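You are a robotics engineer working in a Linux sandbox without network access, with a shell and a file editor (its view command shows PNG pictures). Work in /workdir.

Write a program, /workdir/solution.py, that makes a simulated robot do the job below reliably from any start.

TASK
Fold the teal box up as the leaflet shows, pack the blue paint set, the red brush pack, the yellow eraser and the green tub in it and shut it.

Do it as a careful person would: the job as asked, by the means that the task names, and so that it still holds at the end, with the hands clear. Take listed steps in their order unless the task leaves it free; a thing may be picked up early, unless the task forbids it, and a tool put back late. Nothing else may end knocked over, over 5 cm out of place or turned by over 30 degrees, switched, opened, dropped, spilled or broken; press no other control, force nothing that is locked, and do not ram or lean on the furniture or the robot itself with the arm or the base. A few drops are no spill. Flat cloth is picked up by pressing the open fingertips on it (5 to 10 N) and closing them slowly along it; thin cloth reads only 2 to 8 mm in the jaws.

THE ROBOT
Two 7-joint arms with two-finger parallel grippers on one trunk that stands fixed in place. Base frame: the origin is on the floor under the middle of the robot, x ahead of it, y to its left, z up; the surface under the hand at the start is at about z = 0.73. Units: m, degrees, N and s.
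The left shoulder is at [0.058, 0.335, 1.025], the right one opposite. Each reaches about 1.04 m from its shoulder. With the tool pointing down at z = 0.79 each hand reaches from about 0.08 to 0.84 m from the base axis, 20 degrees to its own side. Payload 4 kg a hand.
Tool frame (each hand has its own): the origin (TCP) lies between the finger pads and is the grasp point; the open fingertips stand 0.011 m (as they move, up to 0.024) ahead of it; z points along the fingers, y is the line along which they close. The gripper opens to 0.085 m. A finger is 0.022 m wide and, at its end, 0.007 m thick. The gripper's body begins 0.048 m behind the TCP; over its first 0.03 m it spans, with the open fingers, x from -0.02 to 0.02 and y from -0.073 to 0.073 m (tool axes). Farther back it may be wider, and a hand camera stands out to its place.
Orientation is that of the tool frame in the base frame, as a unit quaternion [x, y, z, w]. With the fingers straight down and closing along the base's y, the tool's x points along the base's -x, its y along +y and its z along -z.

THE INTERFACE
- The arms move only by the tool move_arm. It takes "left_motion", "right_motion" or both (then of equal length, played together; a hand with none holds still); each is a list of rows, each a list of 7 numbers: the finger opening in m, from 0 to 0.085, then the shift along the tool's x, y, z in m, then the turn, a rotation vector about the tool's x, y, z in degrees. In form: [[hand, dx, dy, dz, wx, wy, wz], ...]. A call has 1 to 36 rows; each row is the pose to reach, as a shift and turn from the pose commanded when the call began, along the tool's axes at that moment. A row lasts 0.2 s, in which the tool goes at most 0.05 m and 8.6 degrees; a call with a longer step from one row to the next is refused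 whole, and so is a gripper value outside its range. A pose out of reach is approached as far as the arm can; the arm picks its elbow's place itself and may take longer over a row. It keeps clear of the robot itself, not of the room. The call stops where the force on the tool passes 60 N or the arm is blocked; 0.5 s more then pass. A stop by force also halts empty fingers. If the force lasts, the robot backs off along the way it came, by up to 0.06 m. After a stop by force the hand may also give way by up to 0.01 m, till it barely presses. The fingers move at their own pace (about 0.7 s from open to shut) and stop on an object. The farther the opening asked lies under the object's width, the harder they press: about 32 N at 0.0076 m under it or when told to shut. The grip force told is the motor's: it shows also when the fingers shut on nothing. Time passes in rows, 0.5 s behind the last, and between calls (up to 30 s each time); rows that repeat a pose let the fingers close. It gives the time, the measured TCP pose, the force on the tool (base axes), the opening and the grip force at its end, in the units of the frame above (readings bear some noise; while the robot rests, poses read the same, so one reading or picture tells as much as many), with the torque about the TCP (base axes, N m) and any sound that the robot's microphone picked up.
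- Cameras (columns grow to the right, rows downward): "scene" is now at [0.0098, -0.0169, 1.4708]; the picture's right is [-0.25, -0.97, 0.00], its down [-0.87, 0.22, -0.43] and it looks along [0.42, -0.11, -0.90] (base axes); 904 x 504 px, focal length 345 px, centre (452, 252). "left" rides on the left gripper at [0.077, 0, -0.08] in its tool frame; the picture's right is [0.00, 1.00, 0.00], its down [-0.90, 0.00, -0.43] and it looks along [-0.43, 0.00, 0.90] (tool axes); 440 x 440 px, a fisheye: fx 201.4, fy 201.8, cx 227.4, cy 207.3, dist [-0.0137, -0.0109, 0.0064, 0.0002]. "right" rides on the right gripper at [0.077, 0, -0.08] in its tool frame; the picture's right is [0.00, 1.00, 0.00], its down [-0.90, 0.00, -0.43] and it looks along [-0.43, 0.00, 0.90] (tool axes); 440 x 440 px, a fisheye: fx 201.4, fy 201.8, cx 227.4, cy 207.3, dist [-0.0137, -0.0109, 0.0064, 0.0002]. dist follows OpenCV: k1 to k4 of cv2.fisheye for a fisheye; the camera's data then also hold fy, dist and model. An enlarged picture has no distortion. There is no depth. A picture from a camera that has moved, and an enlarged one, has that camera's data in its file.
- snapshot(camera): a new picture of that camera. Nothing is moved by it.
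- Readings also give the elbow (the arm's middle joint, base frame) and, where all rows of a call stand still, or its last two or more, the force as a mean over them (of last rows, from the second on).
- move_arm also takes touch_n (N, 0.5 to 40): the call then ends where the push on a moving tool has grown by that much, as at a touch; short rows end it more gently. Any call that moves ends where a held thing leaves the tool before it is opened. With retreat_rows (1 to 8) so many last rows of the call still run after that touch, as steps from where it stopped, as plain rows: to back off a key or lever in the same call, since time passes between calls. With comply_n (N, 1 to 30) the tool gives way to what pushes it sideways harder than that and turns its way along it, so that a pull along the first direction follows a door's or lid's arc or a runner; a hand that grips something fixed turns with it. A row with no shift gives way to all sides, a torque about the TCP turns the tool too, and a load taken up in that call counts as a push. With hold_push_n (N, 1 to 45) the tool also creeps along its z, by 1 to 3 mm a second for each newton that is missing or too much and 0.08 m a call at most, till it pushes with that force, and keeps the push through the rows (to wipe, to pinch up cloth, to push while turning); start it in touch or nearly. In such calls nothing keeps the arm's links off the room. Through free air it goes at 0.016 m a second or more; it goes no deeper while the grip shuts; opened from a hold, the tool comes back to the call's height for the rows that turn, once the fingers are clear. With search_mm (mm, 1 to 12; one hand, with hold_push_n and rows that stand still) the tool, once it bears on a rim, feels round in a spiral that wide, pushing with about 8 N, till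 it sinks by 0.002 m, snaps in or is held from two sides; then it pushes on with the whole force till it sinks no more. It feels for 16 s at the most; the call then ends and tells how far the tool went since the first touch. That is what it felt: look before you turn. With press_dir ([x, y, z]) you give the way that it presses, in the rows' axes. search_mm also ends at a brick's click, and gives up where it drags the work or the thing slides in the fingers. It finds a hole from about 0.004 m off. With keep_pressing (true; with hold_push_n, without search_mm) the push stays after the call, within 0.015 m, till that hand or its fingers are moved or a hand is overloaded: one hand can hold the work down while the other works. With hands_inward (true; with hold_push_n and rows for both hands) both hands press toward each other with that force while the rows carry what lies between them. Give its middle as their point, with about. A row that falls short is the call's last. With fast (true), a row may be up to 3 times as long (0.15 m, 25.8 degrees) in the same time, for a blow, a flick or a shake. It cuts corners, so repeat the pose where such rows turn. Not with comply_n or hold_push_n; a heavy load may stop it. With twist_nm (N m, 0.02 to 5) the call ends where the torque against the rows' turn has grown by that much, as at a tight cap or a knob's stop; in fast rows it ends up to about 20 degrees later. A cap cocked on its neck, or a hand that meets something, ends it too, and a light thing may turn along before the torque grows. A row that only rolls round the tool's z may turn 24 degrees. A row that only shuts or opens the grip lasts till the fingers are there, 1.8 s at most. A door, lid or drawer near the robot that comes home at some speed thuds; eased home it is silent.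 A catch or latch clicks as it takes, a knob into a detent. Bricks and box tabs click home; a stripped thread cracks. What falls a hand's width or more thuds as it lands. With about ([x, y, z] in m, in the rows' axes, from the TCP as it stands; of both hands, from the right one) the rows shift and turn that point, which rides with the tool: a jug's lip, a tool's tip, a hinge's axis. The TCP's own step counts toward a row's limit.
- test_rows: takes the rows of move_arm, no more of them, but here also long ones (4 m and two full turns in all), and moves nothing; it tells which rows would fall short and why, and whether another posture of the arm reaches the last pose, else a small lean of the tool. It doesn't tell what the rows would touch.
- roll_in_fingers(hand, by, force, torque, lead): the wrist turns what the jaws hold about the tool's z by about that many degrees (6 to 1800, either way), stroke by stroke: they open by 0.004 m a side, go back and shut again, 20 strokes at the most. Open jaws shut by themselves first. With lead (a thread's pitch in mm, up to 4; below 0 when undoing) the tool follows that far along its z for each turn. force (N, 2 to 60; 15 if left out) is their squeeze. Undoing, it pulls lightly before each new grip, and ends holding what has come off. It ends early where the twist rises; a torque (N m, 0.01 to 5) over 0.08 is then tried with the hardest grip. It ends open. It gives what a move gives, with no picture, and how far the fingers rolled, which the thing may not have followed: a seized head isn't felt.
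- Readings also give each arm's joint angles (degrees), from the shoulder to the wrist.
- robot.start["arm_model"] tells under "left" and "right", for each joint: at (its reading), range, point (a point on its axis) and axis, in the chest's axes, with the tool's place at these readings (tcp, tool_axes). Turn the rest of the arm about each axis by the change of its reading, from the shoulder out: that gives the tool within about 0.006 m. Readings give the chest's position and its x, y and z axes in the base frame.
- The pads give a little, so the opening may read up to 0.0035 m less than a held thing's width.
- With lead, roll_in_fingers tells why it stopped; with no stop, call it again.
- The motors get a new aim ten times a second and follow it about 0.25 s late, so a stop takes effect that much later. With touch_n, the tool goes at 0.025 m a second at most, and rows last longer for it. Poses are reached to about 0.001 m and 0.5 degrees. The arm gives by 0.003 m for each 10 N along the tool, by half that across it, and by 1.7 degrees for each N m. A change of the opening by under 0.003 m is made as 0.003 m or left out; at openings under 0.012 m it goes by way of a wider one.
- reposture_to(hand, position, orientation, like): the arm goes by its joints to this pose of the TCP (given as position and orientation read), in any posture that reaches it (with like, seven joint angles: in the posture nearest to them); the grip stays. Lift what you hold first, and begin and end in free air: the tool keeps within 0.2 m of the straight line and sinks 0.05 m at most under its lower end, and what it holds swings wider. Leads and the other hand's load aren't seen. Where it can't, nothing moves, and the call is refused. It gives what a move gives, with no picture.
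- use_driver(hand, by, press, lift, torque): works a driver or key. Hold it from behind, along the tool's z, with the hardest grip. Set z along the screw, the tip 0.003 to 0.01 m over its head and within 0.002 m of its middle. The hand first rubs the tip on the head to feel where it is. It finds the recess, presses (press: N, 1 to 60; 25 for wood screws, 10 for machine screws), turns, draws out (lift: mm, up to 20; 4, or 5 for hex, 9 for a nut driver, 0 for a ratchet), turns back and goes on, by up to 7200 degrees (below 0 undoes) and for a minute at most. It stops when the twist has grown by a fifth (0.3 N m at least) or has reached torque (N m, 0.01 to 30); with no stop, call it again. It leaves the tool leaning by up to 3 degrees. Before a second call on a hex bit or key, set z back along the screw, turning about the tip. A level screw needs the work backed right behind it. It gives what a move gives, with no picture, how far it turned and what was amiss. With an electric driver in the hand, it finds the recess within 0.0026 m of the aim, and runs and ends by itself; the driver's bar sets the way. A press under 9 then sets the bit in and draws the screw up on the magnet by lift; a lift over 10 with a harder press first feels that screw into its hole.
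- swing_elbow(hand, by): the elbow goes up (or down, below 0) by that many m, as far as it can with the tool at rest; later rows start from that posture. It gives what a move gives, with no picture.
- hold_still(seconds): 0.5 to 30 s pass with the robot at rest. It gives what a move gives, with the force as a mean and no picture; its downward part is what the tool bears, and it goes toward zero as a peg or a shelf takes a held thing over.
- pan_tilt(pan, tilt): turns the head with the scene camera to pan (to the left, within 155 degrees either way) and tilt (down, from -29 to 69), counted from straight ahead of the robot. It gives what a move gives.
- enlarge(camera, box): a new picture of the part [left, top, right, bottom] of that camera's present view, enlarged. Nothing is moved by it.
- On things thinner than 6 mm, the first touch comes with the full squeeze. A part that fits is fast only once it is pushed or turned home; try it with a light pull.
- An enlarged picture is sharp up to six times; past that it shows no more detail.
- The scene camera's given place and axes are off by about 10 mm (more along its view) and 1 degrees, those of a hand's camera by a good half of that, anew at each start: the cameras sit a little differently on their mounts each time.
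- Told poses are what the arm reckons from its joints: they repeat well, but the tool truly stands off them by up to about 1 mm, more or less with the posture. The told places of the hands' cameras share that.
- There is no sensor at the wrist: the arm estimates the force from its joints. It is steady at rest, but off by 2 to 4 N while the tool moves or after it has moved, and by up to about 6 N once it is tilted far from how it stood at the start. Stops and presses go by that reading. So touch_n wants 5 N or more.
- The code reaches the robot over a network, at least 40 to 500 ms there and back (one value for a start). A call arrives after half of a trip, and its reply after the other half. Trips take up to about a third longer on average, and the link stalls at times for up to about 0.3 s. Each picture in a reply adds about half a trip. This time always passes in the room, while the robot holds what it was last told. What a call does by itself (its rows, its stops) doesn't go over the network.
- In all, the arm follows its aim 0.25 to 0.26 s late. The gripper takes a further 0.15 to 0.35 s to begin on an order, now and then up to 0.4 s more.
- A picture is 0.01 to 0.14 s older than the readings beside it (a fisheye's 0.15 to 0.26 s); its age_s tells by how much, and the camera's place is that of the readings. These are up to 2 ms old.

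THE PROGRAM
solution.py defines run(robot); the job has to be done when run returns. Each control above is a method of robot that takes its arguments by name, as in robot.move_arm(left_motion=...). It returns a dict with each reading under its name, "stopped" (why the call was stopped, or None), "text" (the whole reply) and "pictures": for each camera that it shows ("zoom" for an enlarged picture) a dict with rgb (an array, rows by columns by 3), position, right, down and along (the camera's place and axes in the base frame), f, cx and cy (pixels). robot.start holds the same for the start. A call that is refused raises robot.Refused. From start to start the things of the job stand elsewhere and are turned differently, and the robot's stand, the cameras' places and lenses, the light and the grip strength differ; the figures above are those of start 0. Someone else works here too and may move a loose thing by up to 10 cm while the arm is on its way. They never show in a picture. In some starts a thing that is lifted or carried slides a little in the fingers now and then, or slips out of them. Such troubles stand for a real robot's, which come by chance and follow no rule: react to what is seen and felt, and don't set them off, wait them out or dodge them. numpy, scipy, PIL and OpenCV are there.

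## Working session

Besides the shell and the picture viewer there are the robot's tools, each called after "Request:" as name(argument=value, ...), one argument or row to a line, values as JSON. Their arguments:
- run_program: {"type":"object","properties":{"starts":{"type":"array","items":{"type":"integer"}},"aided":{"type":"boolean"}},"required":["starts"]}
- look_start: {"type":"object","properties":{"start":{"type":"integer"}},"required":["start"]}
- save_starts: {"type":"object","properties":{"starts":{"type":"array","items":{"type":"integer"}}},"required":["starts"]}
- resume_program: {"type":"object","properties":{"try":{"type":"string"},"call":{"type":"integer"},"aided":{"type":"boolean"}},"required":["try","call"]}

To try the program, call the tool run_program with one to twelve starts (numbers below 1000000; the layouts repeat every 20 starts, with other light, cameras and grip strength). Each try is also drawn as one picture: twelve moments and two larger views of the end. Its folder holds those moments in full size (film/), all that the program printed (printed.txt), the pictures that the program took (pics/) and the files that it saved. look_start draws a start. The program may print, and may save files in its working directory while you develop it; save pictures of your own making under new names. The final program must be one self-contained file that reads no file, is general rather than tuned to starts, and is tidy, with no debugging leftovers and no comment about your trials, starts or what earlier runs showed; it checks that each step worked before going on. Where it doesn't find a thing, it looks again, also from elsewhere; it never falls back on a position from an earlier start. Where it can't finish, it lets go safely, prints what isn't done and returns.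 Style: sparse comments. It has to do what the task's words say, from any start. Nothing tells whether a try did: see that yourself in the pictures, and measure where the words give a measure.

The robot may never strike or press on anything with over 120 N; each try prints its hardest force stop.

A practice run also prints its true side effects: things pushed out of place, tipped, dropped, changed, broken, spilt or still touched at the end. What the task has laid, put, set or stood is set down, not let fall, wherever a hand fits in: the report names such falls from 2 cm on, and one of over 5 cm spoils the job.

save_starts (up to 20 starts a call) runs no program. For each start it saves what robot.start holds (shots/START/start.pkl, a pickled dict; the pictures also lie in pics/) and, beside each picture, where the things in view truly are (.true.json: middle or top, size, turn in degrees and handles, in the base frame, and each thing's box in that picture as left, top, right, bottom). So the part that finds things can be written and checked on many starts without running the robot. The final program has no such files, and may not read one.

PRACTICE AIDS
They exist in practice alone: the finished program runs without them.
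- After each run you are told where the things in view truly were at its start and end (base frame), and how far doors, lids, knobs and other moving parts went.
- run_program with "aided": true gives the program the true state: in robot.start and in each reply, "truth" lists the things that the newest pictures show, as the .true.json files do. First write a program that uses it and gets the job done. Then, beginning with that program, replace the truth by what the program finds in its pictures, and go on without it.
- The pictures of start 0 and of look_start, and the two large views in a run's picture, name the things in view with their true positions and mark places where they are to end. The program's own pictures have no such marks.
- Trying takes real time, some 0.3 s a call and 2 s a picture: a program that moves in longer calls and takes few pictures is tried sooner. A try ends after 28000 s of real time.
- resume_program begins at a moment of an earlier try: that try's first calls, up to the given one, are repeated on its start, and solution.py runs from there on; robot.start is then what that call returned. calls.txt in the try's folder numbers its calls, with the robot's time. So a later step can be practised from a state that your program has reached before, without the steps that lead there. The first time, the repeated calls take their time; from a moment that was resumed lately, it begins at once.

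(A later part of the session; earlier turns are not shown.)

```bash
cd /workdir && cat dev/p1.py dev/p2.py dev/p3.py dev/p4.py
```

```text
def facing(R, d):
    return np.sign(R[:, 1] @ d)


def ang(g, name):
    return ([t['now'] for t in g.last['truth'] if t['name'] == 'teal box ' + name] or [None])[0]


def sind(a): return np.sin(np.radians(a))
def cosd(a): return np.cos(np.radians(a))


LIKE = [0, 40, 0, 90, 0, 60, -100]
CAM = {'left': 90, 'right': -90}
OTHER = {'left': 'right', 'right': 'left'}
SX = {'left': -1, 'right': 1}
SY = {'left': 1, 'right': -1}


def bear(g, h, pose, force):
    """Presses down at pose (which just touches); returns the depth in mm that gives about that force."""
    g.go(**{h: pose.moved(EZ * 0.007)}); g.free(h)
    f0 = g.force(h)[2]
    g.go(**{h: pose.moved(EZ * -0.008)}, step=0.005)
    give = (g.measured(h).p[2] - g.cmd[h].p[2]) * 1000
    depth = 8 + np.clip((force / max(g.force(h)[2] - f0, 4) - 1) * max(give, 4), -3, 16)
    g.go(**{h: pose.moved(EZ * -depth / 1000)}, step=0.005)
    return depth


def hold(g, B, h, x, y, w=0.05, lean=20, force=18):
    R = stance(CAM[h], lean, CAM[h])
    g.go(**{h: B.tip([x, y, 80], R, w)})
    bear(g, h, B.tip([x, y, 2.6 + 11 * sind(lean)], R, w), force)


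def away(g, B, h, y=150):
    c = g.cmd[h]
    g.go(**{h: [c.moved((0, 0, 0.84 - min(c.p[2], 0.84))), B.tip([0, SY[h] * y, 100], stance(CAM[h]), c.w)]}); g.free(h)


def pad(B, hinge, out, cam, w=0.03):
    R0 = stance(cam); sg = facing(R0, out)
    def Q(d, z, lean=-12): return B.tip(hinge + out * d + EZ * z, turn(np.cross(out, EZ), lean) @ R0, w, [0, sg * w * 500, 0])
    return Q


def pad_at(g, B, h, hinge, out):
    m = g.measured(h)
    p = B.local(m.p + m.R @ [0, facing(m.R, B.R @ out) * m.w / 2, tip_ahead(m.w)]) - hinge
    return p @ out, p[2]


def pads(B, X, Y, z, dz=None):
    return {h: pad(B, EY * Y, s * EX, CAM[h])(X, z + (dz[h] if dz else 0)) for h, s in SX.items()}


def both(g, poses, **kw):
    return g.go(**{h: [p[h] for p in poses] for h in HANDS}, **kw)


def give(g, B):
    e = {h: B.local(g.measured(h).p) - B.local(g.cmd[h].p) for h in HANDS}
    return (e['right'][0] - e['left'][0]) / 2, {h: -e[h][2] for h in HANDS}


def take(g, B, X, Y):
    both(g, [pads(B, X + 9, Y, 25)]); g.free(); both(g, [pads(B, X + 8, Y, -0.5)], step=0.01)
    both(g, [pads(B, X - 5, Y, -0.5), pads(B, X - 6, Y, 9)], step=0.004); log(g, B, 'taken')


def carry(g, B, T, X, Y):
    take(g, B, X, Y)
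    dy = (T.yaw - B.yaw + 180) % 360 - 180
    n = int(max(abs(dy) / 3, np.linalg.norm(T.o - B.o) / 0.01)) + 2
    both(g, [pads(Frame(B.o + (T.o - B.o) * t, B.yaw + dy * t), X - 6, Y, 9) for t in np.linspace(0, 1, n)]); log(g, T, 'carried')
    both(g, [pads(T, X - 5, Y, 2), pads(T, X + 9, Y, 2), pads(T, X + 9, Y, 25)], step=0.006); log(g, T, 'set', ())


def buckle(g, B, X0, L, Y, top=33):
    take(g, B, X0 + L, Y)
    z = L * sind(top)
    for X in (X0 + L - 10, X0 + L - 16, X0 + L * cosd(top) - 15):
        e, dz = give(g, B)
        both(g, [pads(B, X, Y, z, dz=dz)], step=0.004); log(g, B, 'sq')
    g.last = g.robot.hold_still(seconds=4); log(g, B, 'held', ())
    both(g, [pads(B, X0 + L + 9, Y, z), pads(B, X0 + L + 9, Y, 15)], step=0.01); g.free(); log(g, B, 'rest', ())


def fold(g, B, h, hinge, out, cam, L, top, r, wait=10, a0=12):
    Q = pad(B, hinge, out, cam)
    g.go(**{h: Q(L + 9, 30)}); g.go(**{h: [Q(L + 8, 1), Q(L * cosd(a0) - 5, 1)]}, step=0.007)
    g.go(**{h: [Q(L * cosd(a) - 7, 1 + (L - 5) * (sind(a) - sind(a0))) for a in np.linspace(a0, 60, 5)[1:]]}, step=0.005); log(g, B, 'a60', (h,))
    P = lambda a: Q(r * cosd(a), 1.3 + r * sind(a), -15)
    aim = top + 6
    g.go(**{h: [P(a) for a in np.linspace(80, aim, 6)]}, step=0.008)
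    for k in range(3):
        d, z = pad_at(g, B, h, hinge, out); a = np.degrees(np.arctan2(z - 1.3, d)) - 2
        log(g, B, 'top%.0f/%.0f' % (a, aim), (h,))
        if a > top - 1.5: break
        aim = min(aim + (top - a) * 2.2, top + 30)
        g.go(**{h: P(aim)}, step=0.005)
    g.last = g.robot.hold_still(seconds=wait); log(g, B, 'held', ())
    g.go(**{h: [P(a) for a in np.linspace(aim, 80, 4)[1:]] + [Q(20, 80)]}, step=0.015); log(g, B, 'rest', ())


def sides(g):
    buckle(g, true_frame(g.last), 81.5, 51.2, 0)
    B = true_frame(g.last)
    both(g, [pads(B, 142, 0, 80)])
    for h, s in SX.items():
        B = true_frame(g.last)
        g.go(**{h: pad(B, EY * SY[h] * 35, s * EX, CAM[h])(142, 80)})
        hold(g, B, OTHER[h], -s * 18, -SY[h] * 55)
        fold(g, B, h, np.array([s * 81.5, SY[h] * 35, 0]), s * EX, CAM[h], 51.2, 141, 40)
        away(g, B, h); away(g, B, OTHER[h])


def ear(g, B, h, sx, sy, top=150, wait=6, z=14, r=36, lean=0):
    R = stance(CAM[h], lean, 0); c = np.array([sx * 81.5, sy * 83.3, z])
    def Q(a, t=0, up=0):
        u = np.array([-sx * sind(a), sy * cosd(a), 0]); n = np.array([sx * cosd(a), sy * sind(a), 0])
        half = 1.3 + abs(n @ R[:, 0]) * 11 + abs(n @ R[:, 1]) * 10
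        return B.tip(c + u * r + n * (half + t) + EZ * up, R, 0)
    g.go(**{h: [Q(-15, 16, 70), Q(-15, 16)]})
    g.go(**{h: [Q(a) for a in np.linspace(-10, top, 11)]}, step=0.015)
    g.last = g.robot.hold_still(seconds=wait); log(g, B, 'ear', ())
    g.go(**{h: [Q(a) for a in np.linspace(top, 65, 5)] + [Q(65, 0, 70)]}, step=0.02); log(g, B, 'rest', ())


def ears(g):
    for h in ('right', 'left'):
        B = true_frame(g.last); sy = SY[h]
        g.go(**{h: g.cmd[h].moved(w=0)})
        hold(g, B, OTHER[h], 0, -sy * (35 if h == 'right' else 52), force=12 if h == 'right' else 25, lean=20 if h == 'right' else 25)
        ear(g, B, h, -1, sy); ear(g, B, h, 1, sy)
        away(g, B, h)
        if h == 'right': away(g, B, 'left')


def strip(a, b, c, r=50.2):
    p = np.array([86.6, 1.3]); t = 0
    for L, d in ((51.2, a), (6.7, b), (r, c)):
        t += d; p = p + L * np.array([cosd(t), sind(t)])
    return p


def crack(g, B, h, hinge, out, cam, L, top=45, bite=14):
    Q = pad(B, hinge, out, cam)
    g.go(**{h: Q(L + 9, 25)}); g.free(h)
    g.go(**{h: [Q(L + 8, -0.5), Q(L - 7, -0.5)]}, step=0.006); log(g, B, 'bite', (h,))
    for a in np.linspace(0, top, 5)[1:]:
        g.go(**{h: Q((L - bite) * cosd(a), (L - bite) * sind(a) + 2)}, step=0.003); log(g, B, 'a%d' % a, (h,))
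    g.last = g.robot.hold_still(seconds=3); log(g, B, 'held', ())
    g.go(**{h: [Q(L + 9, 35), Q(L + 9, 25)]}, step=0.015); g.free(h); log(g, B, 'rest', ())


def blunt(B, p, t, lean, x=0):
    """Closed fingers touching, at p (y, z), the outer face of a panel that points at t degrees."""
    n = np.array([sind(t), -cosd(t)]); u = np.array([-sind(lean), cosd(lean)]); v = np.array([cosd(lean), sind(lean)])
    off = max(-(s * a * v + b * u) @ n for a, b in ((5, 0), (12.5, 7)) for s in (-1, 1))
    q = p + n * (1.3 + off)
    return B.tip([x, q[0], q[1]], stance(0, -lean, 90), 0)


def front_up(g):
    h = 'left'; B = true_frame(g.last); L_ = (h,)
    crack(g, B, h, EY * 141, EY, 0, 53.7, top=62)
    B = true_frame(g.last)
    Q = pad(B, np.zeros(3), EY, 0)
    g.go(left=[Q(202, 2), Q(188, 2)], step=0.007)
    g.go(left=[Q(*(strip(1.7 * u, 8 + u, 8 + u) - [6 * max(0, 1 - u / 20), 12])) for u in (4, 8, 12, 16, 20)], step=0.007); log(g, B, 'arc', L_)
    def on(F, S, r=39): return strip(F, S / 2, S / 2, r) + 1.3 * np.array([sind(F + S), -cosd(F + S)])
    for F, S in ((55, 45), (75, 40), (90, 45), (90, 70), (90, 92)):
        g.go(left=Q(*on(F, S), -15), step=0.007); log(g, B, 'F%d S%d' % (F, S), L_)
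    g.go(left=[pad(B, np.zeros(3), EY, 0, w)(*on(90, 92), -15) for w in (.024, .018, .012, .006, 0, 0, 0)]); log(g, B, 'shut', L_)
    zoom(g, B, (0, 70, 20), half=0.14)
    for S, lean in ((105, -10), (120, -3), (135, 4), (150, 10), (162, 15), (172, 20), (182, 20), (192, 20), (202, 20)):
        g.go(left=blunt(B, strip(90, S / 2, S / 2, 40), 90 + min(S, 180), lean) if S < 185 else g.cmd['left'].moved(B.R @ [0, 0.005, 0]), step=0.005, deg=3); log(g, B, 'S%d' % S, L_)
        if S in (135, 182): zoom(g, B, (0, 70, 20), half=0.14)
    g.last = g.robot.hold_still(seconds=5); log(g, B, 'held', L_)
    g.go(left=[blunt(B, strip(90, S / 2, S / 2, 40), 90 + S, lean) for S, lean in ((160, 15), (130, 4), (100, 0))] + [B.tip([0, 20, 120], stance(0), 0)], step=0.01); log(g, B, 'off', L_)
    g.go(left=B.tip([0, 200, 120], stance(0), 0))
    zoom(g, B, (0, 70, 20), half=0.14)


def edge(B, p, side, lean=0, w=0.05):
    """The lower edge of the fingers' side (+1: toward the front) at p (y, z)."""
    return B.tip([0, p[0], p[1]], stance(90, -lean, 90), w, [side * 11, 0, 0])


def face(F, T, I, r):
    t = F + T + I
    return strip(F, T, I, r) + 1.3 * np.array([sind(t), -cosd(t)])




BACK = np.array([0, -86.6, 1.3])


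def ray(t):
    return np.array([0, -cosd(t), sind(t)])


def axes(y, z):
    return np.column_stack([np.cross(y, z), y, z])


def on_flap(B, back, lid, flap, r=21, w=0.0):
    t = back + lid + flap
    q = B.tip(BACK + ray(back) * 51.2 + ray(back + lid) * 163 + ray(t) * r, axes(-ray(t + 90), -ray(t)))
    return q.moved(w=w)


def on_wing(B, s, back, lid, a, tilt=25, depth=21, w=0.0):
    u, n = ray(back + lid), ray(back + lid + 90)
    d, m = s * EX * cosd(a) + n * sind(a), n * cosd(a) - s * EX * sind(a)
    z = -(u * cosd(tilt) + d * sind(tilt))
    return B.tip(BACK + ray(back) * 51.2 + u * 140.3 + s * 77.5 * EX + d * 43 + z * depth, axes(-m, z)).moved(w=w)


def backed(q, d, w):
    return q.moved(-q.R[:, 2] * d, w)


def back_up(g, B):
    h = 'right'; H = (h,); L = 257.1
    Q = pad(B, BACK * EY, -EY, 0)
    g.go(right=Q(L + 9, 25)); g.free(h)
    g.go(right=[Q(L + 8, -0.5), Q(L - 6, -0.5)], step=0.006); log(g, B, 'bite', H)
    def arc(a):
        b = min(0.4 * a, 5)
        return Q(51.2 * cosd(b) + 199 * cosd(a), 51.2 * sind(b) + 199 * sind(a))
    for a in (10, 20, 30, 42, 55):
        g.go(right=[arc(a - 5), arc(a)], step=0.012); log(g, B, 'a%d' % a, H)
    g.last = g.robot.hold_still(seconds=2)
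    g.go(right=[arc(a) for a in (48, 40, 32, 25)] + [Q(L + 10, 95)], step=0.012); log(g, B, 'rest', H)
    q = on_flap(B, 0, 24, 8)
    g.go(right=[Q(L + 30, 150), backed(q, 0.05, 0.07)]); g.free(h); g.go(right=q.moved(w=0.07), step=0.015); g.go(right=q); log(g, B, 'pinch', H)
    for b in (20, 45, 70, 82, 92):
        g.go(right=[on_flap(B, a, 15, 0) for a in (b - 8, b)], step=0.015); log(g, B, 'B%d' % b, H)
    g.last = g.robot.hold_still(seconds=2)
    g.go(right=[on_flap(B, a, 12, 0) for a in (80, 70, 60, 50, 42)], step=0.02)
    q = on_flap(B, 42, 12, 0, w=0.085)
    g.go(right=[q, q, backed(q, 0.04, 0.085)]); log(g, B, 'rest', H)


def wing(g, B, s, back=42, lid=12, top=152):
    h = 'right'; H = (h,)
    q = on_wing(B, s, back, lid, 0)
    up = B.R @ ray(back + lid)
    g.go(right=[on_wing(B, s, back, lid, 0, 3).moved(up * 0.085, 0.085), q.moved(up * 0.025, 0.085), q.moved(w=0.085)], step=0.025); log(g, B, 'at', H)
    g.go(right=q); log(g, B, 'pinch', H)
    for a in (40, 80, 120, top):
        g.go(right=[on_wing(B, s, back, lid, b) for b in (a - 27, a - 18, a - 9, a)], deg=6); log(g, B, 'W%d' % a, HANDS if a == top else H)
    zoom(g, B, (0, -180, 120), half=0.2)
    g.last = g.robot.hold_still(seconds=12); log(g, B, 'held', ())
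    g.go(right=[on_wing(B, s, back, lid, b) for b in np.linspace(top, 88, 6)])
    q = on_wing(B, s, back, lid, 88, w=0.035)
    g.go(right=[q, q, backed(q, 0.03, 0.035), q.moved(up * 0.11)], step=0.02); log(g, B, 'rest', H)


def flap(g, B, back=42, lid=12, low=11, top=138):
    h = 'right'; H = (h,)
    q = on_flap(B, back, lid, 0)
    g.go(right=backed(q, 0.07, 0.085)); g.go(right=q.moved(w=0.085), step=0.02); g.go(right=q); log(g, B, 'pinch', H)
    at = lambda t: on_flap(B, back + (low - back) * t, lid * (1 - t), top * t)
    for t in (0.5, 1):
        g.go(right=[at(t - k * 0.07) for k in range(6, -1, -1)], deg=5); log(g, B, 'P%d' % (top * t), HANDS if t == 1 else H)
    g.last = g.robot.hold_still(seconds=8); log(g, B, 'held', ())
    g.go(right=[on_flap(B, low + (40 - low) * t, 0, top + (85 - top) * t) for t in np.linspace(0, 1, 6)])
    q = on_flap(B, 40, 0, 85, w=0.04)
    g.go(right=[q, q, backed(q, 0.07, 0.04)], step=0.02); log(g, B, 'rest', H)


GOODS = (('red brush pack', (128, 26, 18), (0, -57), 0), ('blue paint set', (112, 52, 21), (0, -3), 0),
         ('yellow eraser', (34, 44, 18), (-28, 47), 90), ('green tub', (36, 36, 37), (29, 47), 90))


def thing(g, name):
    return ([t for t in g.last['truth'] if t['name'] == name] or [None])[0]


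def pack(g, B):
    h = 'left'; H = (h,)
    for name, (long, wide, high), (x, y), cam in GOODS:
        t = thing(g, name)
        yaw = t['yaw'] + (90 if 'eraser' in name else 0)
        yaw = (yaw + 60) % 180 - 60
        G = Frame([*t['centre'][:2], 0.742], yaw)
        w = (wide - 3) / 1000; tip = max(5, high - 22)
        q = G.tip([0, 0, tip], stance(0), w)
        g.go(left=[q.moved(EZ * 0.11, w + 0.02)]); g.go(left=q.moved(w=w + 0.02), step=0.02); g.go(left=q)
        p = B.tip([x, y, tip + 2.6], stance(cam), w)
        g.go(left=[q.moved(EZ * 0.09), p.moved(EZ * 0.09)])
        g.go(left=[p.moved(EZ * 0.02), p], step=0.012)
        g.go(left=[p.moved(w=w + 0.008)] * 3 + [p.moved(EZ * 0.11, w + 0.008)], step=0.02)
        t = thing(g, name); note('   ', t and (B.local(t['centre']).round(1), t['yaw'], t['tilt']))


def lid_at(back, lid, s):
    return BACK + ray(back) * 51.2 + ray(back + lid) * s - ray(back + lid + 90) * 1.3


def shut(g, B):
    R_ = ('right',)
    def side(p, lean): return B.tip(p, stance(-90, lean, -90), 0, [-11, 0, 0])
    front = lambda y, z: B.tip([0, y, z], stance(90, 35, 90), 0.06, [-11, 0, 0])
    g.go(left=[front(110, 110), front(100, 38), front(88.5, 38)], right=[side([0, -330, 200], 0), side([0, -330, 75], 0)], step=0.02); log(g, B, 'ready')
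    g.go(right=[side(lid_at(b, l, 163) - EZ * 16, 0) for b, l in ((12, 20), (20, 24), (28, 28), (35, 30))], step=0.015); log(g, B, 'up', R_)
    g.go(right=[side(lid_at(36, 28, 140), 35), side(lid_at(38, 26, 90), 52), side(lid_at(42, 22, 15), 52)], step=0.015, deg=5); log(g, B, 'low', R_)
    g.go(right=[side(lid_at(b, 20, 8), lean) for b, lean in ((55, 42), (68, 32), (80, 22), (88, 15))], step=0.008); log(g, B, 'back', R_)
    g.go(right=side(lid_at(88, 20, 8) + EY * 5, 15), step=0.008)
    g.last = g.robot.hold_still(seconds=4); log(g, B, 'held')
    for lid, s, lean in ((25, 40, 15), (35, 45, 15), (45, 48, 15), (55, 55, 20), (66, 72, 30)):
        g.go(right=side(lid_at(91, lid, s), lean), step=0.008); log(g, B, 'L%d' % lid, R_)
    if np.linalg.norm(g.measured('right').p - g.cmd['right'].p) > 0.008 or g.force('right')[2] > 14: return zoom(g, B, (0, 0, 60), half=0.2)
    zoom(g, B, (0, 0, 60), half=0.2)
    def tuck(y, z): return B.tip([0, y, z], stance(0, 15, 90), 0.06, [0, -30, 0])
    g.go(left=[front(130, 60), tuck(170, 110), tuck(110, 135)]); g.go(left=tuck(100, 97), step=0.008); log(g, B, 'straddle')
    g.go(right=[side([0, -70, 110], 30), side([0, -110, 70], 20), side([0, -105, 30], 20), side([0, -88.5, 30], 20)], step=0.02); log(g, B, 'stop')
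    for y, z in ((88, 88), (78, 78), (74, 70), (74, 59)):
        g.go(left=tuck(y, z), step=0.005); log(g, B, 'tuck%d,%d' % (y, z))
    zoom(g, B, (0, 0, 60), half=0.2)
    for y, z in ((110, 59), (112, 45), (112, 36), (112, 26)):
        g.go(left=tuck(y, z), step=0.006); log(g, B, 'home%d' % z)
    g.last = g.robot.hold_still(seconds=3)
    g.go(left=[tuck(115, 100), tuck(220, 150)], right=[side([0, -120, 40], 20), side([0, -220, 150], 10)]); log(g, B, 'off', ())
    g.last = g.robot.hold_still(seconds=10); log(g, B, 'end', ())
    zoom(g, B, (0, 0, 40), half=0.2)
```

```bash
cd /workdir && for f in e8 e10 e11 e12 e13 e14 e15; do echo "#### $f"; cat dev/$f.py; done; cat last.sh sheet.py dev/mk.sh
```

```text
#### e8


def run(robot):
    g = Rig(robot); B = true_frame(robot.start); Y = 0
    g.go(left=g.cmd['left'].moved((-0.1, 0.1, 0), w=0.03), right=g.cmd['right'].moved((0, -0.1, 0), w=0.03))
    for h in ('right', 'left'): g.jump(h, pads(B, 143, Y, 120, -6)[h], LIKE)
    carry(g, B, Frame([0.45, -0.17, 0.73], 0), 132.7, Y)
    buckle(g, true_frame(g.last), 81.5, 51.2, Y)
    fold(g, true_frame(g.last), 81.5, 51.2, Y, 145, 40)
    g.last = robot.hold_still(seconds=10); log(g, B, 'rest', ())
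#### e10


def edge(B, p, side, lean=0, w=0.05):
    """The lower edge of the fingers' side (+1: toward the front) at p (y, z)."""
    return B.tip([0, p[0], p[1]], stance(90, -lean, 90), w, [side * 11, 0, 0])


def face(F, T, I, r):
    t = F + T + I
    return strip(F, T, I, r) + 1.3 * np.array([sind(t), -cosd(t)])


def run(robot):
    g = Rig(robot); g.last = robot.hold_still(seconds=0.5); g.free('left'); B = true_frame(g.last); L_ = ('left',)
    Q = pad(B, np.zeros(3), EY, 0)
    g.go(left=[Q(*face(F, 5, I, 39), -15) for F, I in ((70, 35), (45, 25))] + [Q(175, 80), Q(175, 120)], step=0.015); g.free('left'); log(g, B, 'off', L_)
    g.go(left=[edge(B, (175, 110), -1), edge(B, (175, 70), -1)])
    g.go(left=[edge(B, face(*a), -1) for a in ((50, 0, 25, 35), (75, 5, 30, 32), (90, 8, 38, 28))], step=0.01); log(g, B, 'up', L_)
    g.go(left=edge(B, face(90, 8, 38, 10), -1), step=0.007); log(g, B, 'r10', L_)
    for p in ((77, 62), (74, 57), (71, 52), (69, 47), (68, 42), (68, 38)):
        g.go(left=edge(B, p, -1), step=0.003); log(g, B, 'T%d,%d' % p, L_)
    g.last = robot.hold_still(seconds=2); log(g, B, 'held', L_)
    zoom(g, B, (0, 70, 20), half=0.14)
    g.go(left=[edge(B, (84, 53), 1), edge(B, face(90, 80, 25, 30), 1)], step=0.007); log(g, B, 'slid', L_)
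    for I, lean, r in ((45, 5, 33), (60, 10, 36), (75, 15, 38), (90, 15, 38), (100, 15, 38), (110, 15, 38)):
        g.go(left=edge(B, face(90, 88, I, r), 1, lean), step=0.005, deg=3); log(g, B, 'I%d' % I, L_)
    g.last = g.robot.hold_still(seconds=2); log(g, B, 'held', L_)
    g.go(left=[edge(B, (50, 20), 1, 15), edge(B, (40, 120), 1, 0)], step=0.01); log(g, B, 'off', L_)
    g.go(left=B.tip([0, 200, 120], stance(90), 0.05))
    zoom(g, B, (0, 70, 20), half=0.14)
#### e11

def run(robot):
    g = Rig(robot); g.last = robot.hold_still(seconds=0.5); g.free('left'); B = true_frame(g.last); L_ = HANDS
    log(g, B, 'start')
    for I, lean, r in ((75, 15, 38), (90, 15, 38), (100, 15, 38)):
        g.go(left=edge(B, face(90, 88, I, r), 1, lean), step=0.005, deg=3); log(g, B, 'I%d' % I, L_)
    g.free('right')
    g.go(right=g.cmd['right'].moved((0, 0, -0.012)), step=0.004); log(g, B, 'press', L_)
    for I, lean, r in ((110, 15, 38), (120, 15, 42), (130, 15, 48)):
        g.go(left=edge(B, face(90, 88, I, r), 1, lean), step=0.005, deg=3); log(g, B, 'I%d' % I, L_)
    g.last = g.robot.hold_still(seconds=2); log(g, B, 'held', L_)
    g.go(left=[edge(B, (50, 20), 1, 15), edge(B, (40, 120), 1, 0)], step=0.01); log(g, B, 'off', L_)
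    g.go(left=B.tip([0, 200, 120], stance(90), 0.05))
    zoom(g, B, (0, 70, 20), half=0.14)
#### e12

def run(robot):
    g = Rig(robot); g.last = robot.hold_still(seconds=0.5); g.free('left'); B = true_frame(g.last); L_ = HANDS
    log(g, B, 'start'); note(g.last['text']); note([k for k in g.last])
    R = stance(90)
    g.go(left=[B.tip([0, 82, 100], R, 0), B.tip([0, 82, 62], R, 0)]); g.free('left'); log(g, B, 'over')
    for z in (48, 42, 36, 30):
        g.go(left=B.tip([0, 82, z], R, 0), step=0.003); log(g, B, 'z%d' % z)
    g.last = g.robot.hold_still(seconds=4); log(g, B, 'held', L_)
    g.go(left=[B.tip([0, 82, 120], R, 0), B.tip([0, 200, 120], R, 0)]); log(g, B, 'off')
    g.go(right=g.measured('right').moved((0, 0, 0)))
    g.free('right'); g.go(right=g.cmd['right'].moved((0, 0.03, 0.1))); log(g, B, 'off')
    zoom(g, B, (0, 70, 20), half=0.14)
#### e13

def run(robot):
    robot = Watch(robot)
    g = Rig(robot); g.last = robot.hold_still(seconds=0.5); g.free(); B = true_frame(g.last)
    g.go(right=B.tip([0, -140, 110], stance(-90), 0))
    hold(g, B, 'left', 0, 35, w=0.06, lean=25, force=20); log(g, B, 'hold')
    ear(g, B, 'right', -1, -1, top=160, wait=8); ear(g, B, 'right', 1, -1, top=160, wait=8)
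    g.go(right=B.tip([0, -250, 110], stance(-90), 0.03))
    B = true_frame(g.last)
    back_up(g, B)
    B = true_frame(g.last)
    wing(g, B, -1)
    g.go(right=backed(on_flap(B, 48, 0, 0), 0.045, 0.085))
    wing(g, B, 1)
    g.go(right=backed(on_flap(B, 48, 0, 0), 0.045, 0.085))
    flap(g, B)
    g.go(right=B.tip([0, -330, 300], stance(0), 0.04))
    zoom(g, B, (0, -130, 80), half=0.25)
#### e14

def run(robot):
    robot = Watch(robot)
    g = Rig(robot); g.last = robot.hold_still(seconds=0.5); g.free('right'); B = true_frame(g.last)
    back_up(g, B)
    B = true_frame(g.last)
    wing(g, B, -1)
    g.go(right=backed(on_flap(B, 42, 12, 0), 0.045, 0.085))
    wing(g, B, 1)
    g.go(right=backed(on_flap(B, 42, 12, 0), 0.045, 0.085))
    flap(g, B)
    g.go(right=B.tip([0, -330, 300], stance(0), 0.04))
    zoom(g, B, (0, -130, 80), half=0.25)
#### e15

def run(robot):
    robot = Watch(robot)
    g = Rig(robot); g.last = robot.hold_still(seconds=0.5); g.free('right'); B = true_frame(g.last)
    wing(g, B, -1)
    g.go(right=backed(on_flap(B, 42, 12, 0), 0.045, 0.085))
    wing(g, B, 1)
    g.go(right=backed(on_flap(B, 42, 12, 0), 0.045, 0.085))
    flap(g, B)
    g.go(right=B.tip([0, -330, 300], stance(0), 0.04))
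    g.free('left'); away(g, B, 'left')
    B = true_frame(g.last)
    pack(g, B)
    g.go(left=B.tip([0, 200, 130], stance(90), 0.06)); log(g, B, 'packed', ())
    shut(g, true_frame(g.last))
#!/bin/bash
d=$(ls -d /workdir/runs/*/ | tail -${2:-1} | head -1); echo $d; cut -c1-${1:-260} $d/log.txt
import cv2,glob,sys,numpy as np
# usage: sheet.py pattern [cols] [scale] [run index from the end] [slice]
pat=sys.argv[1]; cols=int(sys.argv[2]) if len(sys.argv)>2 else 2; sc=float(sys.argv[3]) if len(sys.argv)>3 else 0.7
k=sys.argv[4] if len(sys.argv)>4 else '1'
d=sorted(glob.glob('/workdir/runs/*/'),key=lambda s:int(s.split('/')[-2].split('_')[0]))[-int(k)] if k.isdigit() and len(k)<3 else glob.glob('/workdir/runs/'+k+'*/')[0]
f=sorted(glob.glob(d+pat))
if len(sys.argv)>5: f=eval('f['+sys.argv[5]+']') if ':' in sys.argv[5] else [f[int(i)] for i in sys.argv[5].split(',')]
ims=[]
for p in f:
    im=cv2.imread(p); im=cv2.resize(im,None,fx=sc,fy=sc,interpolation=cv2.INTER_AREA)
    cv2.putText(im,p.split('/')[-1][:-4],(4,14),0,.5,(0,0,255),1); ims.append(im)
H=max(i.shape[0] for i in ims); W=max(i.shape[1] for i in ims)
o=np.zeros((H*((len(ims)+cols-1)//cols),W*cols,3),np.uint8)
for i,im in enumerate(ims): o[i//cols*H:i//cols*H+im.shape[0],i%cols*W:i%cols*W+im.shape[1]]=im
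cv2.imwrite('/workdir/tmp/a.png',o); print(d,len(ims),o.shape)
#!/bin/bash
cd /workdir/dev; cat lib.py dbg.py "$@" > ../solution.py; python3 -m py_compile ../solution.py
```

Request:
resume_program(
  try="042_start1",
  call=180,
  aided=true,
)

```text
start 1: the program ran to its end; ended at 646 s after 91 calls; force stops 0; side effects: none; picture: runs/044_start1/film.png
truly, at the start (base frame, m): teal box middle [0.472, -0.249, 0.731], turned 142.0 degrees; blue paint set middle [0.421, 0.212, 0.752], turned 36.0 degrees; teal box inside top [0.471, -0.251, 0.733], turned 142.0 degrees; red brush pack middle [0.37, 0.283, 0.751], turned 36.0 degrees; yellow eraser middle [0.444, 0.108, 0.751], turned 36.0 degrees; green tub middle [0.512, 0.157, 0.76], turned 36.0 degrees; teal box front wall middle [0.541, -0.161, 0.731], turned to -0.0 degrees (shut 90.0, open 0.0); starter goods board middle [0.428, 0.202, 0.736], turned 36.0 degrees; teal box wall top middle [0.559, -0.138, 0.731], turned to -0.0 degrees (shut 90.0, open 0.0); teal box inner wall middle [0.577, -0.116, 0.731], turned to -0.0 degrees (shut 90.0, open 0.0); teal box right front ear middle [0.457, -0.095, 0.731], turned to -0.0 degrees (shut 90.0, open 0.0); teal box right side middle [0.388, -0.184, 0.731], turned to -0.0 degrees (shut 90.0, open 0.0); teal box left front ear middle [0.626, -0.227, 0.731], turned to -0.0 degrees (shut 90.0, open 0.0); teal box left side middle [0.557, -0.315, 0.731], turned to -0.0 degrees (shut 90.0, open 0.0); teal box back wall middle [0.403, -0.338, 0.731], turned to -0.0 degrees (shut 90.0, open 0.0); teal box right back ear middle [0.319, -0.272, 0.731], turned to 0.0 degrees (shut 90.0, open 0.0)
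truly, at the end (base frame, m): teal box middle [0.455, -0.161, 0.731], turned 179.0 degrees; teal box wall top middle [0.456, -0.078, 0.783], turned to 89.9 degrees (shut 90.0, open 0.0); teal box front wall middle [0.457, -0.074, 0.757], turned to 89.4 degrees (shut 90.0, open 0.0); teal box inner wall middle [0.456, -0.081, 0.757], turned to 89.3 degrees (shut 90.0, open 0.0); teal box lid flap middle [0.456, -0.085, 0.755], turned to 86.5 degrees (shut 90.0, open 0.0); teal box right front ear middle [0.404, -0.077, 0.757], turned to 89.6 degrees (shut 90.0, open 0.0); teal box back wall middle [0.453, -0.248, 0.757], turned to 88.8 degrees (shut 90.0, open 0.0); teal box right back ear middle [0.4, -0.243, 0.757], turned to 90.6 degrees (shut 90.0, open 0.0); teal box left back ear middle [0.507, -0.245, 0.757], turned to 90.6 degrees (shut 90.0, open 0.0); teal box lid middle [0.455, -0.167, 0.779], turned to 93.5 degrees (shut 90.0, open 0.0); starter goods board middle [0.428, 0.202, 0.736], turned 36.0 degrees; teal box right side middle [0.373, -0.16, 0.757], turned to 89.6 degrees (shut 90.0, open 0.0); teal box left side middle [0.537, -0.163, 0.757], turned to 89.6 degrees (shut 90.0, open 0.0); teal box right lid wing middle [0.377, -0.163, 0.759], turned to 88.0 degrees (shut 90.0, open 0.0); teal box left lid wing middle [0.533, -0.166, 0.759], turned to 88.0 degrees (shut 90.0, open 0.0); starter box leaflet middle [0.791, -0.06, 0.863], turned -94.0 degrees
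truly, parts that move: teal box front wall turns from 90 (shut) to 0 (open) degrees: -0 at the start, -0 to 89.5 on the way, 89.4 at the end; teal box wall top turns from 90 (shut) to 0 (open) degrees: -0 at the start, -0 to 90 on the way, 89.9 at the end; teal box inner wall turns from 90 (shut) to 0 (open) degrees: -0 at the start, -0 to 89.3 on the way, 89.3 at the end; teal box right front ear turns from 90 (shut) to 0 (open) degrees: -0 at the start, -0 to 89.6 on the way, 89.6 at the end; teal box right side turns from 90 (shut) to 0 (open) degrees: -0 at the start, -0 to 89.6 on the way, 89.6 at the end; teal box left front ear turns from 90 (shut) to 0 (open) degrees: -0 at the start, -0 to 89.6 on the way, 89.6 at the end; teal box left side turns from 90 (shut) to 0 (open) degrees: -0 at the start, -0 to 89.6 on the way, 89.6 at the end; teal box back wall turns from 90 (shut) to 0 (open) degrees: -0 at the start, -0 to 90.7 on the way, 88.8 at the end
```

```bash
cd /workdir && ./last.sh 250 && python3 sheet.py 'pics/*zoom.png' 2 0.75
```

```text
/workdir/runs/044_start1/
   !! 417.7 hardest press of base, trunk or arm so far 71 N None
   !! 417.7 stops so far 1 None
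at         t420 | R [-118.5,-203.0,143.7] e[-1.2,0.0,0.3] F[1.1,-1.0,-1.1] w85.1 | box [0, 0, 1] y0 t0 EBf96 P-1.3
pinch      t422 | R [-112.4,-196.3,134.0] e[-0.8,-0.3,0.5] F[-0.7,-0.3,-0.8] w3.3 | box [0, 0, 1] y0 t0 EBf96 P-1.3 Wn1.3
W40        t425 | R [-104.5,-178.0,147.0] e[-1.0,0.3,0.5] F[-1.5,-0.9,-0.1] w3.3 | box [0, 0, 1] y0 t0 B38 L18 P-1.3 Wn39
W80        t427 | R [-84.1,-169.0,152.9] e[-0.8,-0.0,-0.4] F[-0.3,-1.6,0.2] w3.3 | box [-1, 0, 1] y0 t0 B37 L19 P-1.3 Wn79
W120       t430 | R [-60.8,-171.9,151.1] e[-0.3,0.2,0.2] F[0.1,1.6,-0.8] w3.3 | box [-1, 0, 1] y0 t0 B37 L18 P-1.3 Wn118
W152       t432 | L [-0.3,35.6,7.1] e[-0.5,-0.3,0.0] F[-2.7,3.0,15.4] w62.0 | R [-49.1,-183.8,142.9] e[-1.6,-0.5,0.2] F[-3.8,-0.9,0.5] w4.4 | box [-1, 0, 1] y0 t0 B37 L16 P-25 Wn145
held       t445 | box [-1, 0, 1] y0 t0 B38 L15 P-25 Wn146
rest       t451 | R [-79.0,-233.3,244.1] e[-0.3,-0.0,0.5] F[0.8,0.7,-0.9] w34.8 | box [-1, 0, 1] y0 t0 EBn97 EBf96 P-12
at         t456 | R [116.3,-201.9,143.6] e[-0.9,1.1,0.2] F[-0.6,1.7,0.9] w85.1 | box [0, 0, 1] y0 t0 EBn97 P-12
pinch      t458 | R [111.1,-195.7,133.0] e[-0.5,0.3,-0.4] F[-0.3,-0.1,0.7] w3.3 | box [0, 0, 1] y0 t0 EBn97 P-12
W40        t460 | R [103.1,-178.3,146.3] e[-0.5,0.1,-0.1] F[1.1,-0.5,1.3] w3.3 | box [-1, 0, 1] y0 t0 B38 L17 P-12 Wf39
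W80        t463 | R [82.9,-168.4,153.2] e[-0.5,0.4,-0.1] F[1.9,1.1,0.0] w3.3 | box [0, 0, 1] y0 t0 B38 L17 P-12 Wf79
W120       t465 | R [60.2,-171.2,150.5] e[-0.3,0.9,-0.4] F[0.6,0.2,-0.1] w3.3 | box [0, 0, 1] y0 t0 B38 L18 P-12 Wf119
W152       t467 | L [1.0,35.8,7.0] e[0.7,-0.2,-0.1] F[-1.5,2.6,15.3] w62.0 | R [48.7,-184.4,143.1] e[1.2,-1.2,0.3] F[2.9,0.6,-3.1] w4.8 | box [0, 0, 1] y0 t0 B41 L12 P-24 Wf145
held       t480 | box [0, 0, 1] y0 t0 B41 L10 P-24 Wf146
rest       t486 | R [78.8,-232.5,244.0] e[0.1,0.7,0.4] F[-1.7,1.2,-1.2] w34.8 | box [0, 0, 1] y0 t0 EBn97 EBf96 P-12
pinch      t493 | R [-0.1,-232.1,184.4] e[-0.1,0.6,0.1] F[0.7,-0.3,0.2] w2.9 | box [0, 0, 1] y0 t0 EBn97 B34 L22 P-2.7
P69        t497 | R [-0.8,-265.5,132.3] e[-0.7,0.1,0.1] F[1.3,1.8,0.3] w3.3 | box [0, 0, 1] y0 t0 B18 L17 P66 Wf87
P138       t500 | L [0.5,35.5,7.0] e[0.2,-0.4,-0.1] F[-1.8,2.1,14.7] w62.0 | R [-0.5,-277.1,53.4] e[-0.5,1.9,0.6] F[1.9,5.9,2.5] w3.3 | box [0, 0, 1] y0 t0 B3.2 L10 P135 Wn87 Wf87
held       t509 | box [0, 0, 1] y0 t0 B3.2 L10 P135 Wn87 Wf87
rest       t513 | R [-1.0,-196.5,215.1] e[-0.9,1.1,0.3] F[1.2,0.5,0.5] w40.0 | box [0, 0, 1] y0 t0 EBn97 EBf96 P80
    (array([ -0., -56.,  12.]), -1.0, 0)
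    (array([ 0., -2., 13.]), -1.0, 0)
    (array([-27.8,  47.5,  12. ]), 179.0, 0)
    (array([29.2, 47.5, 21. ]), 89.0, 0)
packed     t583 | box [-1, 0, 1] y0 t0 P80 Wf87
ready      t587 | L [-0.8,97.2,31.2] e[-0.7,-0.2,-0.4] F[-0.7,2.2,-2.1] w59.6 | R [-0.3,-341.2,75.1] e[-0.2,-0.2,0.1] F[-1.2,1.2,0.4] w0.0 | box [0, 0, 1] y0 t0 B12 L18 P80 Wf87
up         t591 | R [-0.2,-208.8,162.1] e[-0.2,0.9,0.3] F[-0.5,-0.1,0.3] w0.0 | box [0, 0, 1] y0 t0 B35 L31 P80 Wn87 Wf87
low        t595 | R [-0.7,-139.1,39.2] e[-0.6,0.2,-0.5] F[-2.5,-0.5,0.6] w0.0 | box [0, 1, 1] y0 t0 EBn97 EBf96 B39 L30 Wn87
back       t597 | R [-0.9,-98.4,57.6] e[-0.8,-0.6,0.0] F[-1.1,-1.0,-0.3] w0.0 | box [0, 1, 1] y0 t0 EBn97 EBf96 B85 L29 Wn87
held       t603 | L [-0.6,98.2,31.6] e[-0.5,0.7,-0.1] F[-0.6,3.7,-2.3] w60.1 | R [-0.0,-93.0,57.9] e[0.0,-0.3,0.3] F[-1.4,-2.3,-0.6] w0.0 | box [0, 1, 1] y0 t0 EBn97 EBf96 B90 L29 Wn87
L25        t604 | R [-0.0,-80.5,86.1] e[0.0,-0.6,-0.0] F[0.5,-0.3,-2.0] w0.0 | box [0, 1, 1] y0 t0 EBf96 B88 L31 Wn87 Wf87
L35        t605 | R [-0.5,-70.9,85.9] e[-0.5,-0.0,-0.9] F[-0.6,-1.0,0.3] w0.0 | box [0, 1, 1] y0 t0 EBn97 B91 L36 Wn87 Wf87
L45        t606 | R [-0.5,-62.8,83.6] e[-0.5,-0.2,-0.3] F[1.5,-1.7,-0.4] w0.0 | box [0, 1, 1] y0 t0 EBn97 EBf96 B91 L45 Wn87
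L55        t607 | R [-0.4,-51.0,80.2] e[-0.4,0.2,-0.3] F[0.4,-2.0,0.1] w0.0 | box [0, 1, 1] y0 t0 EBn97 EBf96 B91 L56 P80
L66        t609 | R [-0.6,-29.4,75.9] e[-0.7,0.1,-0.4] F[-0.2,-0.4,1.2] w0.0 | box [0, 1, 1] y0 t0 EBn97 B91 L70 P80 Wn88
straddle   t615 | L [0.1,71.2,104.5] e[0.2,0.2,-0.3] F[-0.4,1.7,-0.9] w60.1 | R [-0.5,-29.1,76.2] e[-0.5,0.4,-0.1] F[-0.7,0.4,1.6] w0.0 | box [0, 1, 1] y0 t0 EBn97 EBf96 B91 L69 P80 Wn88 Wf88
stop       t618 | L [0.4,71.0,105.2] e[0.4,-0.0,0.4] F[-0.7,1.7,-0.3] w60.1 | R [-0.6,-98.5,25.6] e[-0.6,0.5,-0.6] F[-0.8,-0.8,-0.5] w0.0 | box [0, 1, 1] y0 t0 EBn97 EBf96 B89 L67 P80 Wn87
tuck88,88  t619 | L [-0.3,59.3,95.6] e[-0.3,0.3,-0.2] F[1.6,1.6,-0.6] w60.1 | R [-0.5,-98.6,25.8] e[-0.5,0.4,-0.4] F[-0.8,-0.5,-0.6] w0.0 | box [0, 1, 1] y0 t0 EBn97 EBf96 B89 L68 P80 Wn87
tuck78,78  t620 | L [0.4,49.7,85.8] e[0.3,0.7,0.0] F[1.4,2.0,-0.8] w60.1 | R [-0.6,-99.0,25.8] e[-0.6,-0.0,-0.4] F[-1.1,-0.6,-0.4] w0.0 | box [0, 1, 1] y0 t0 EBn97 EBf96 B88 L72 P87 Wn87
tuck74,70  t621 | L [0.0,45.6,78.0] e[0.0,0.6,0.2] F[0.8,2.7,-1.5] w60.1 | R [-0.4,-99.5,25.7] e[-0.4,-0.5,-0.5] F[-0.6,-2.4,0.0] w0.0 | box [0, 1, 1] y0 t0 EBn95 EBf95 B87 L76 P94 Wn88
tuck74,59  t622 | L [0.2,45.9,67.5] e[0.2,0.9,0.6] F[0.8,2.7,-0.7] w60.5 | R [-0.4,-99.3,25.8] e[-0.4,-0.3,-0.4] F[-0.6,-2.3,0.0] w0.0 | box [0, 1, 1] y0 t0 EBn93 EBf93 B87 L81 P95 Wn88
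home59     t625 | L [0.2,81.5,67.2] e[0.2,0.5,0.4] F[-0.4,1.0,-1.4] w60.1 | R [-0.6,-98.7,25.6] e[-0.6,0.2,-0.6] F[-0.8,-0.3,1.1] w0.0 | box [0, 2, 1] y0 t0 EBn93 EBf93 B91 L80 P96 Wf88
home45     t626 | L [0.3,83.4,52.6] e[0.4,0.4,-0.2] F[0.1,0.5,-1.5] w60.1 | R [-0.6,-98.7,25.6] e[-0.6,0.2,-0.6] F[-0.8,-0.3,1.0] w0.0 | box [0, 2, 1] y0 t0 EBn93 EBf93 B91 L86 P93 Wf88
home36     t627 | L [0.7,83.5,43.8] e[0.7,0.5,0.0] F[1.2,0.6,0.5] w60.1 | R [-0.6,-98.8,25.6] e[-0.6,0.2,-0.6] F[-0.7,-0.3,1.0] w0.0 | box [0, 2, 1] y0 t0 EBn93 EBf93 B91 L90 P90 Wf88
home26     t628 | L [0.4,81.8,39.0] e[0.4,-1.1,4.9] F[-0.9,1.7,7.5] w61.2 | R [-0.7,-98.8,25.7] e[-0.7,0.2,-0.5] F[-0.8,-0.2,1.0] w0.0 | box [0, 2, 1] y0 t0 EBn92 EBf92 B90 L93 P88 Wf88
off        t634 | box [0, 2, 1] y0 t0 EBn91 EBf91 B89 L94 P86
end        t645 | box [0, 2, 1] y0 t0 EBn91 EBf91 B89 L94 P86
/workdir/runs/044_start1/ 5 (1134, 1356, 3)
```

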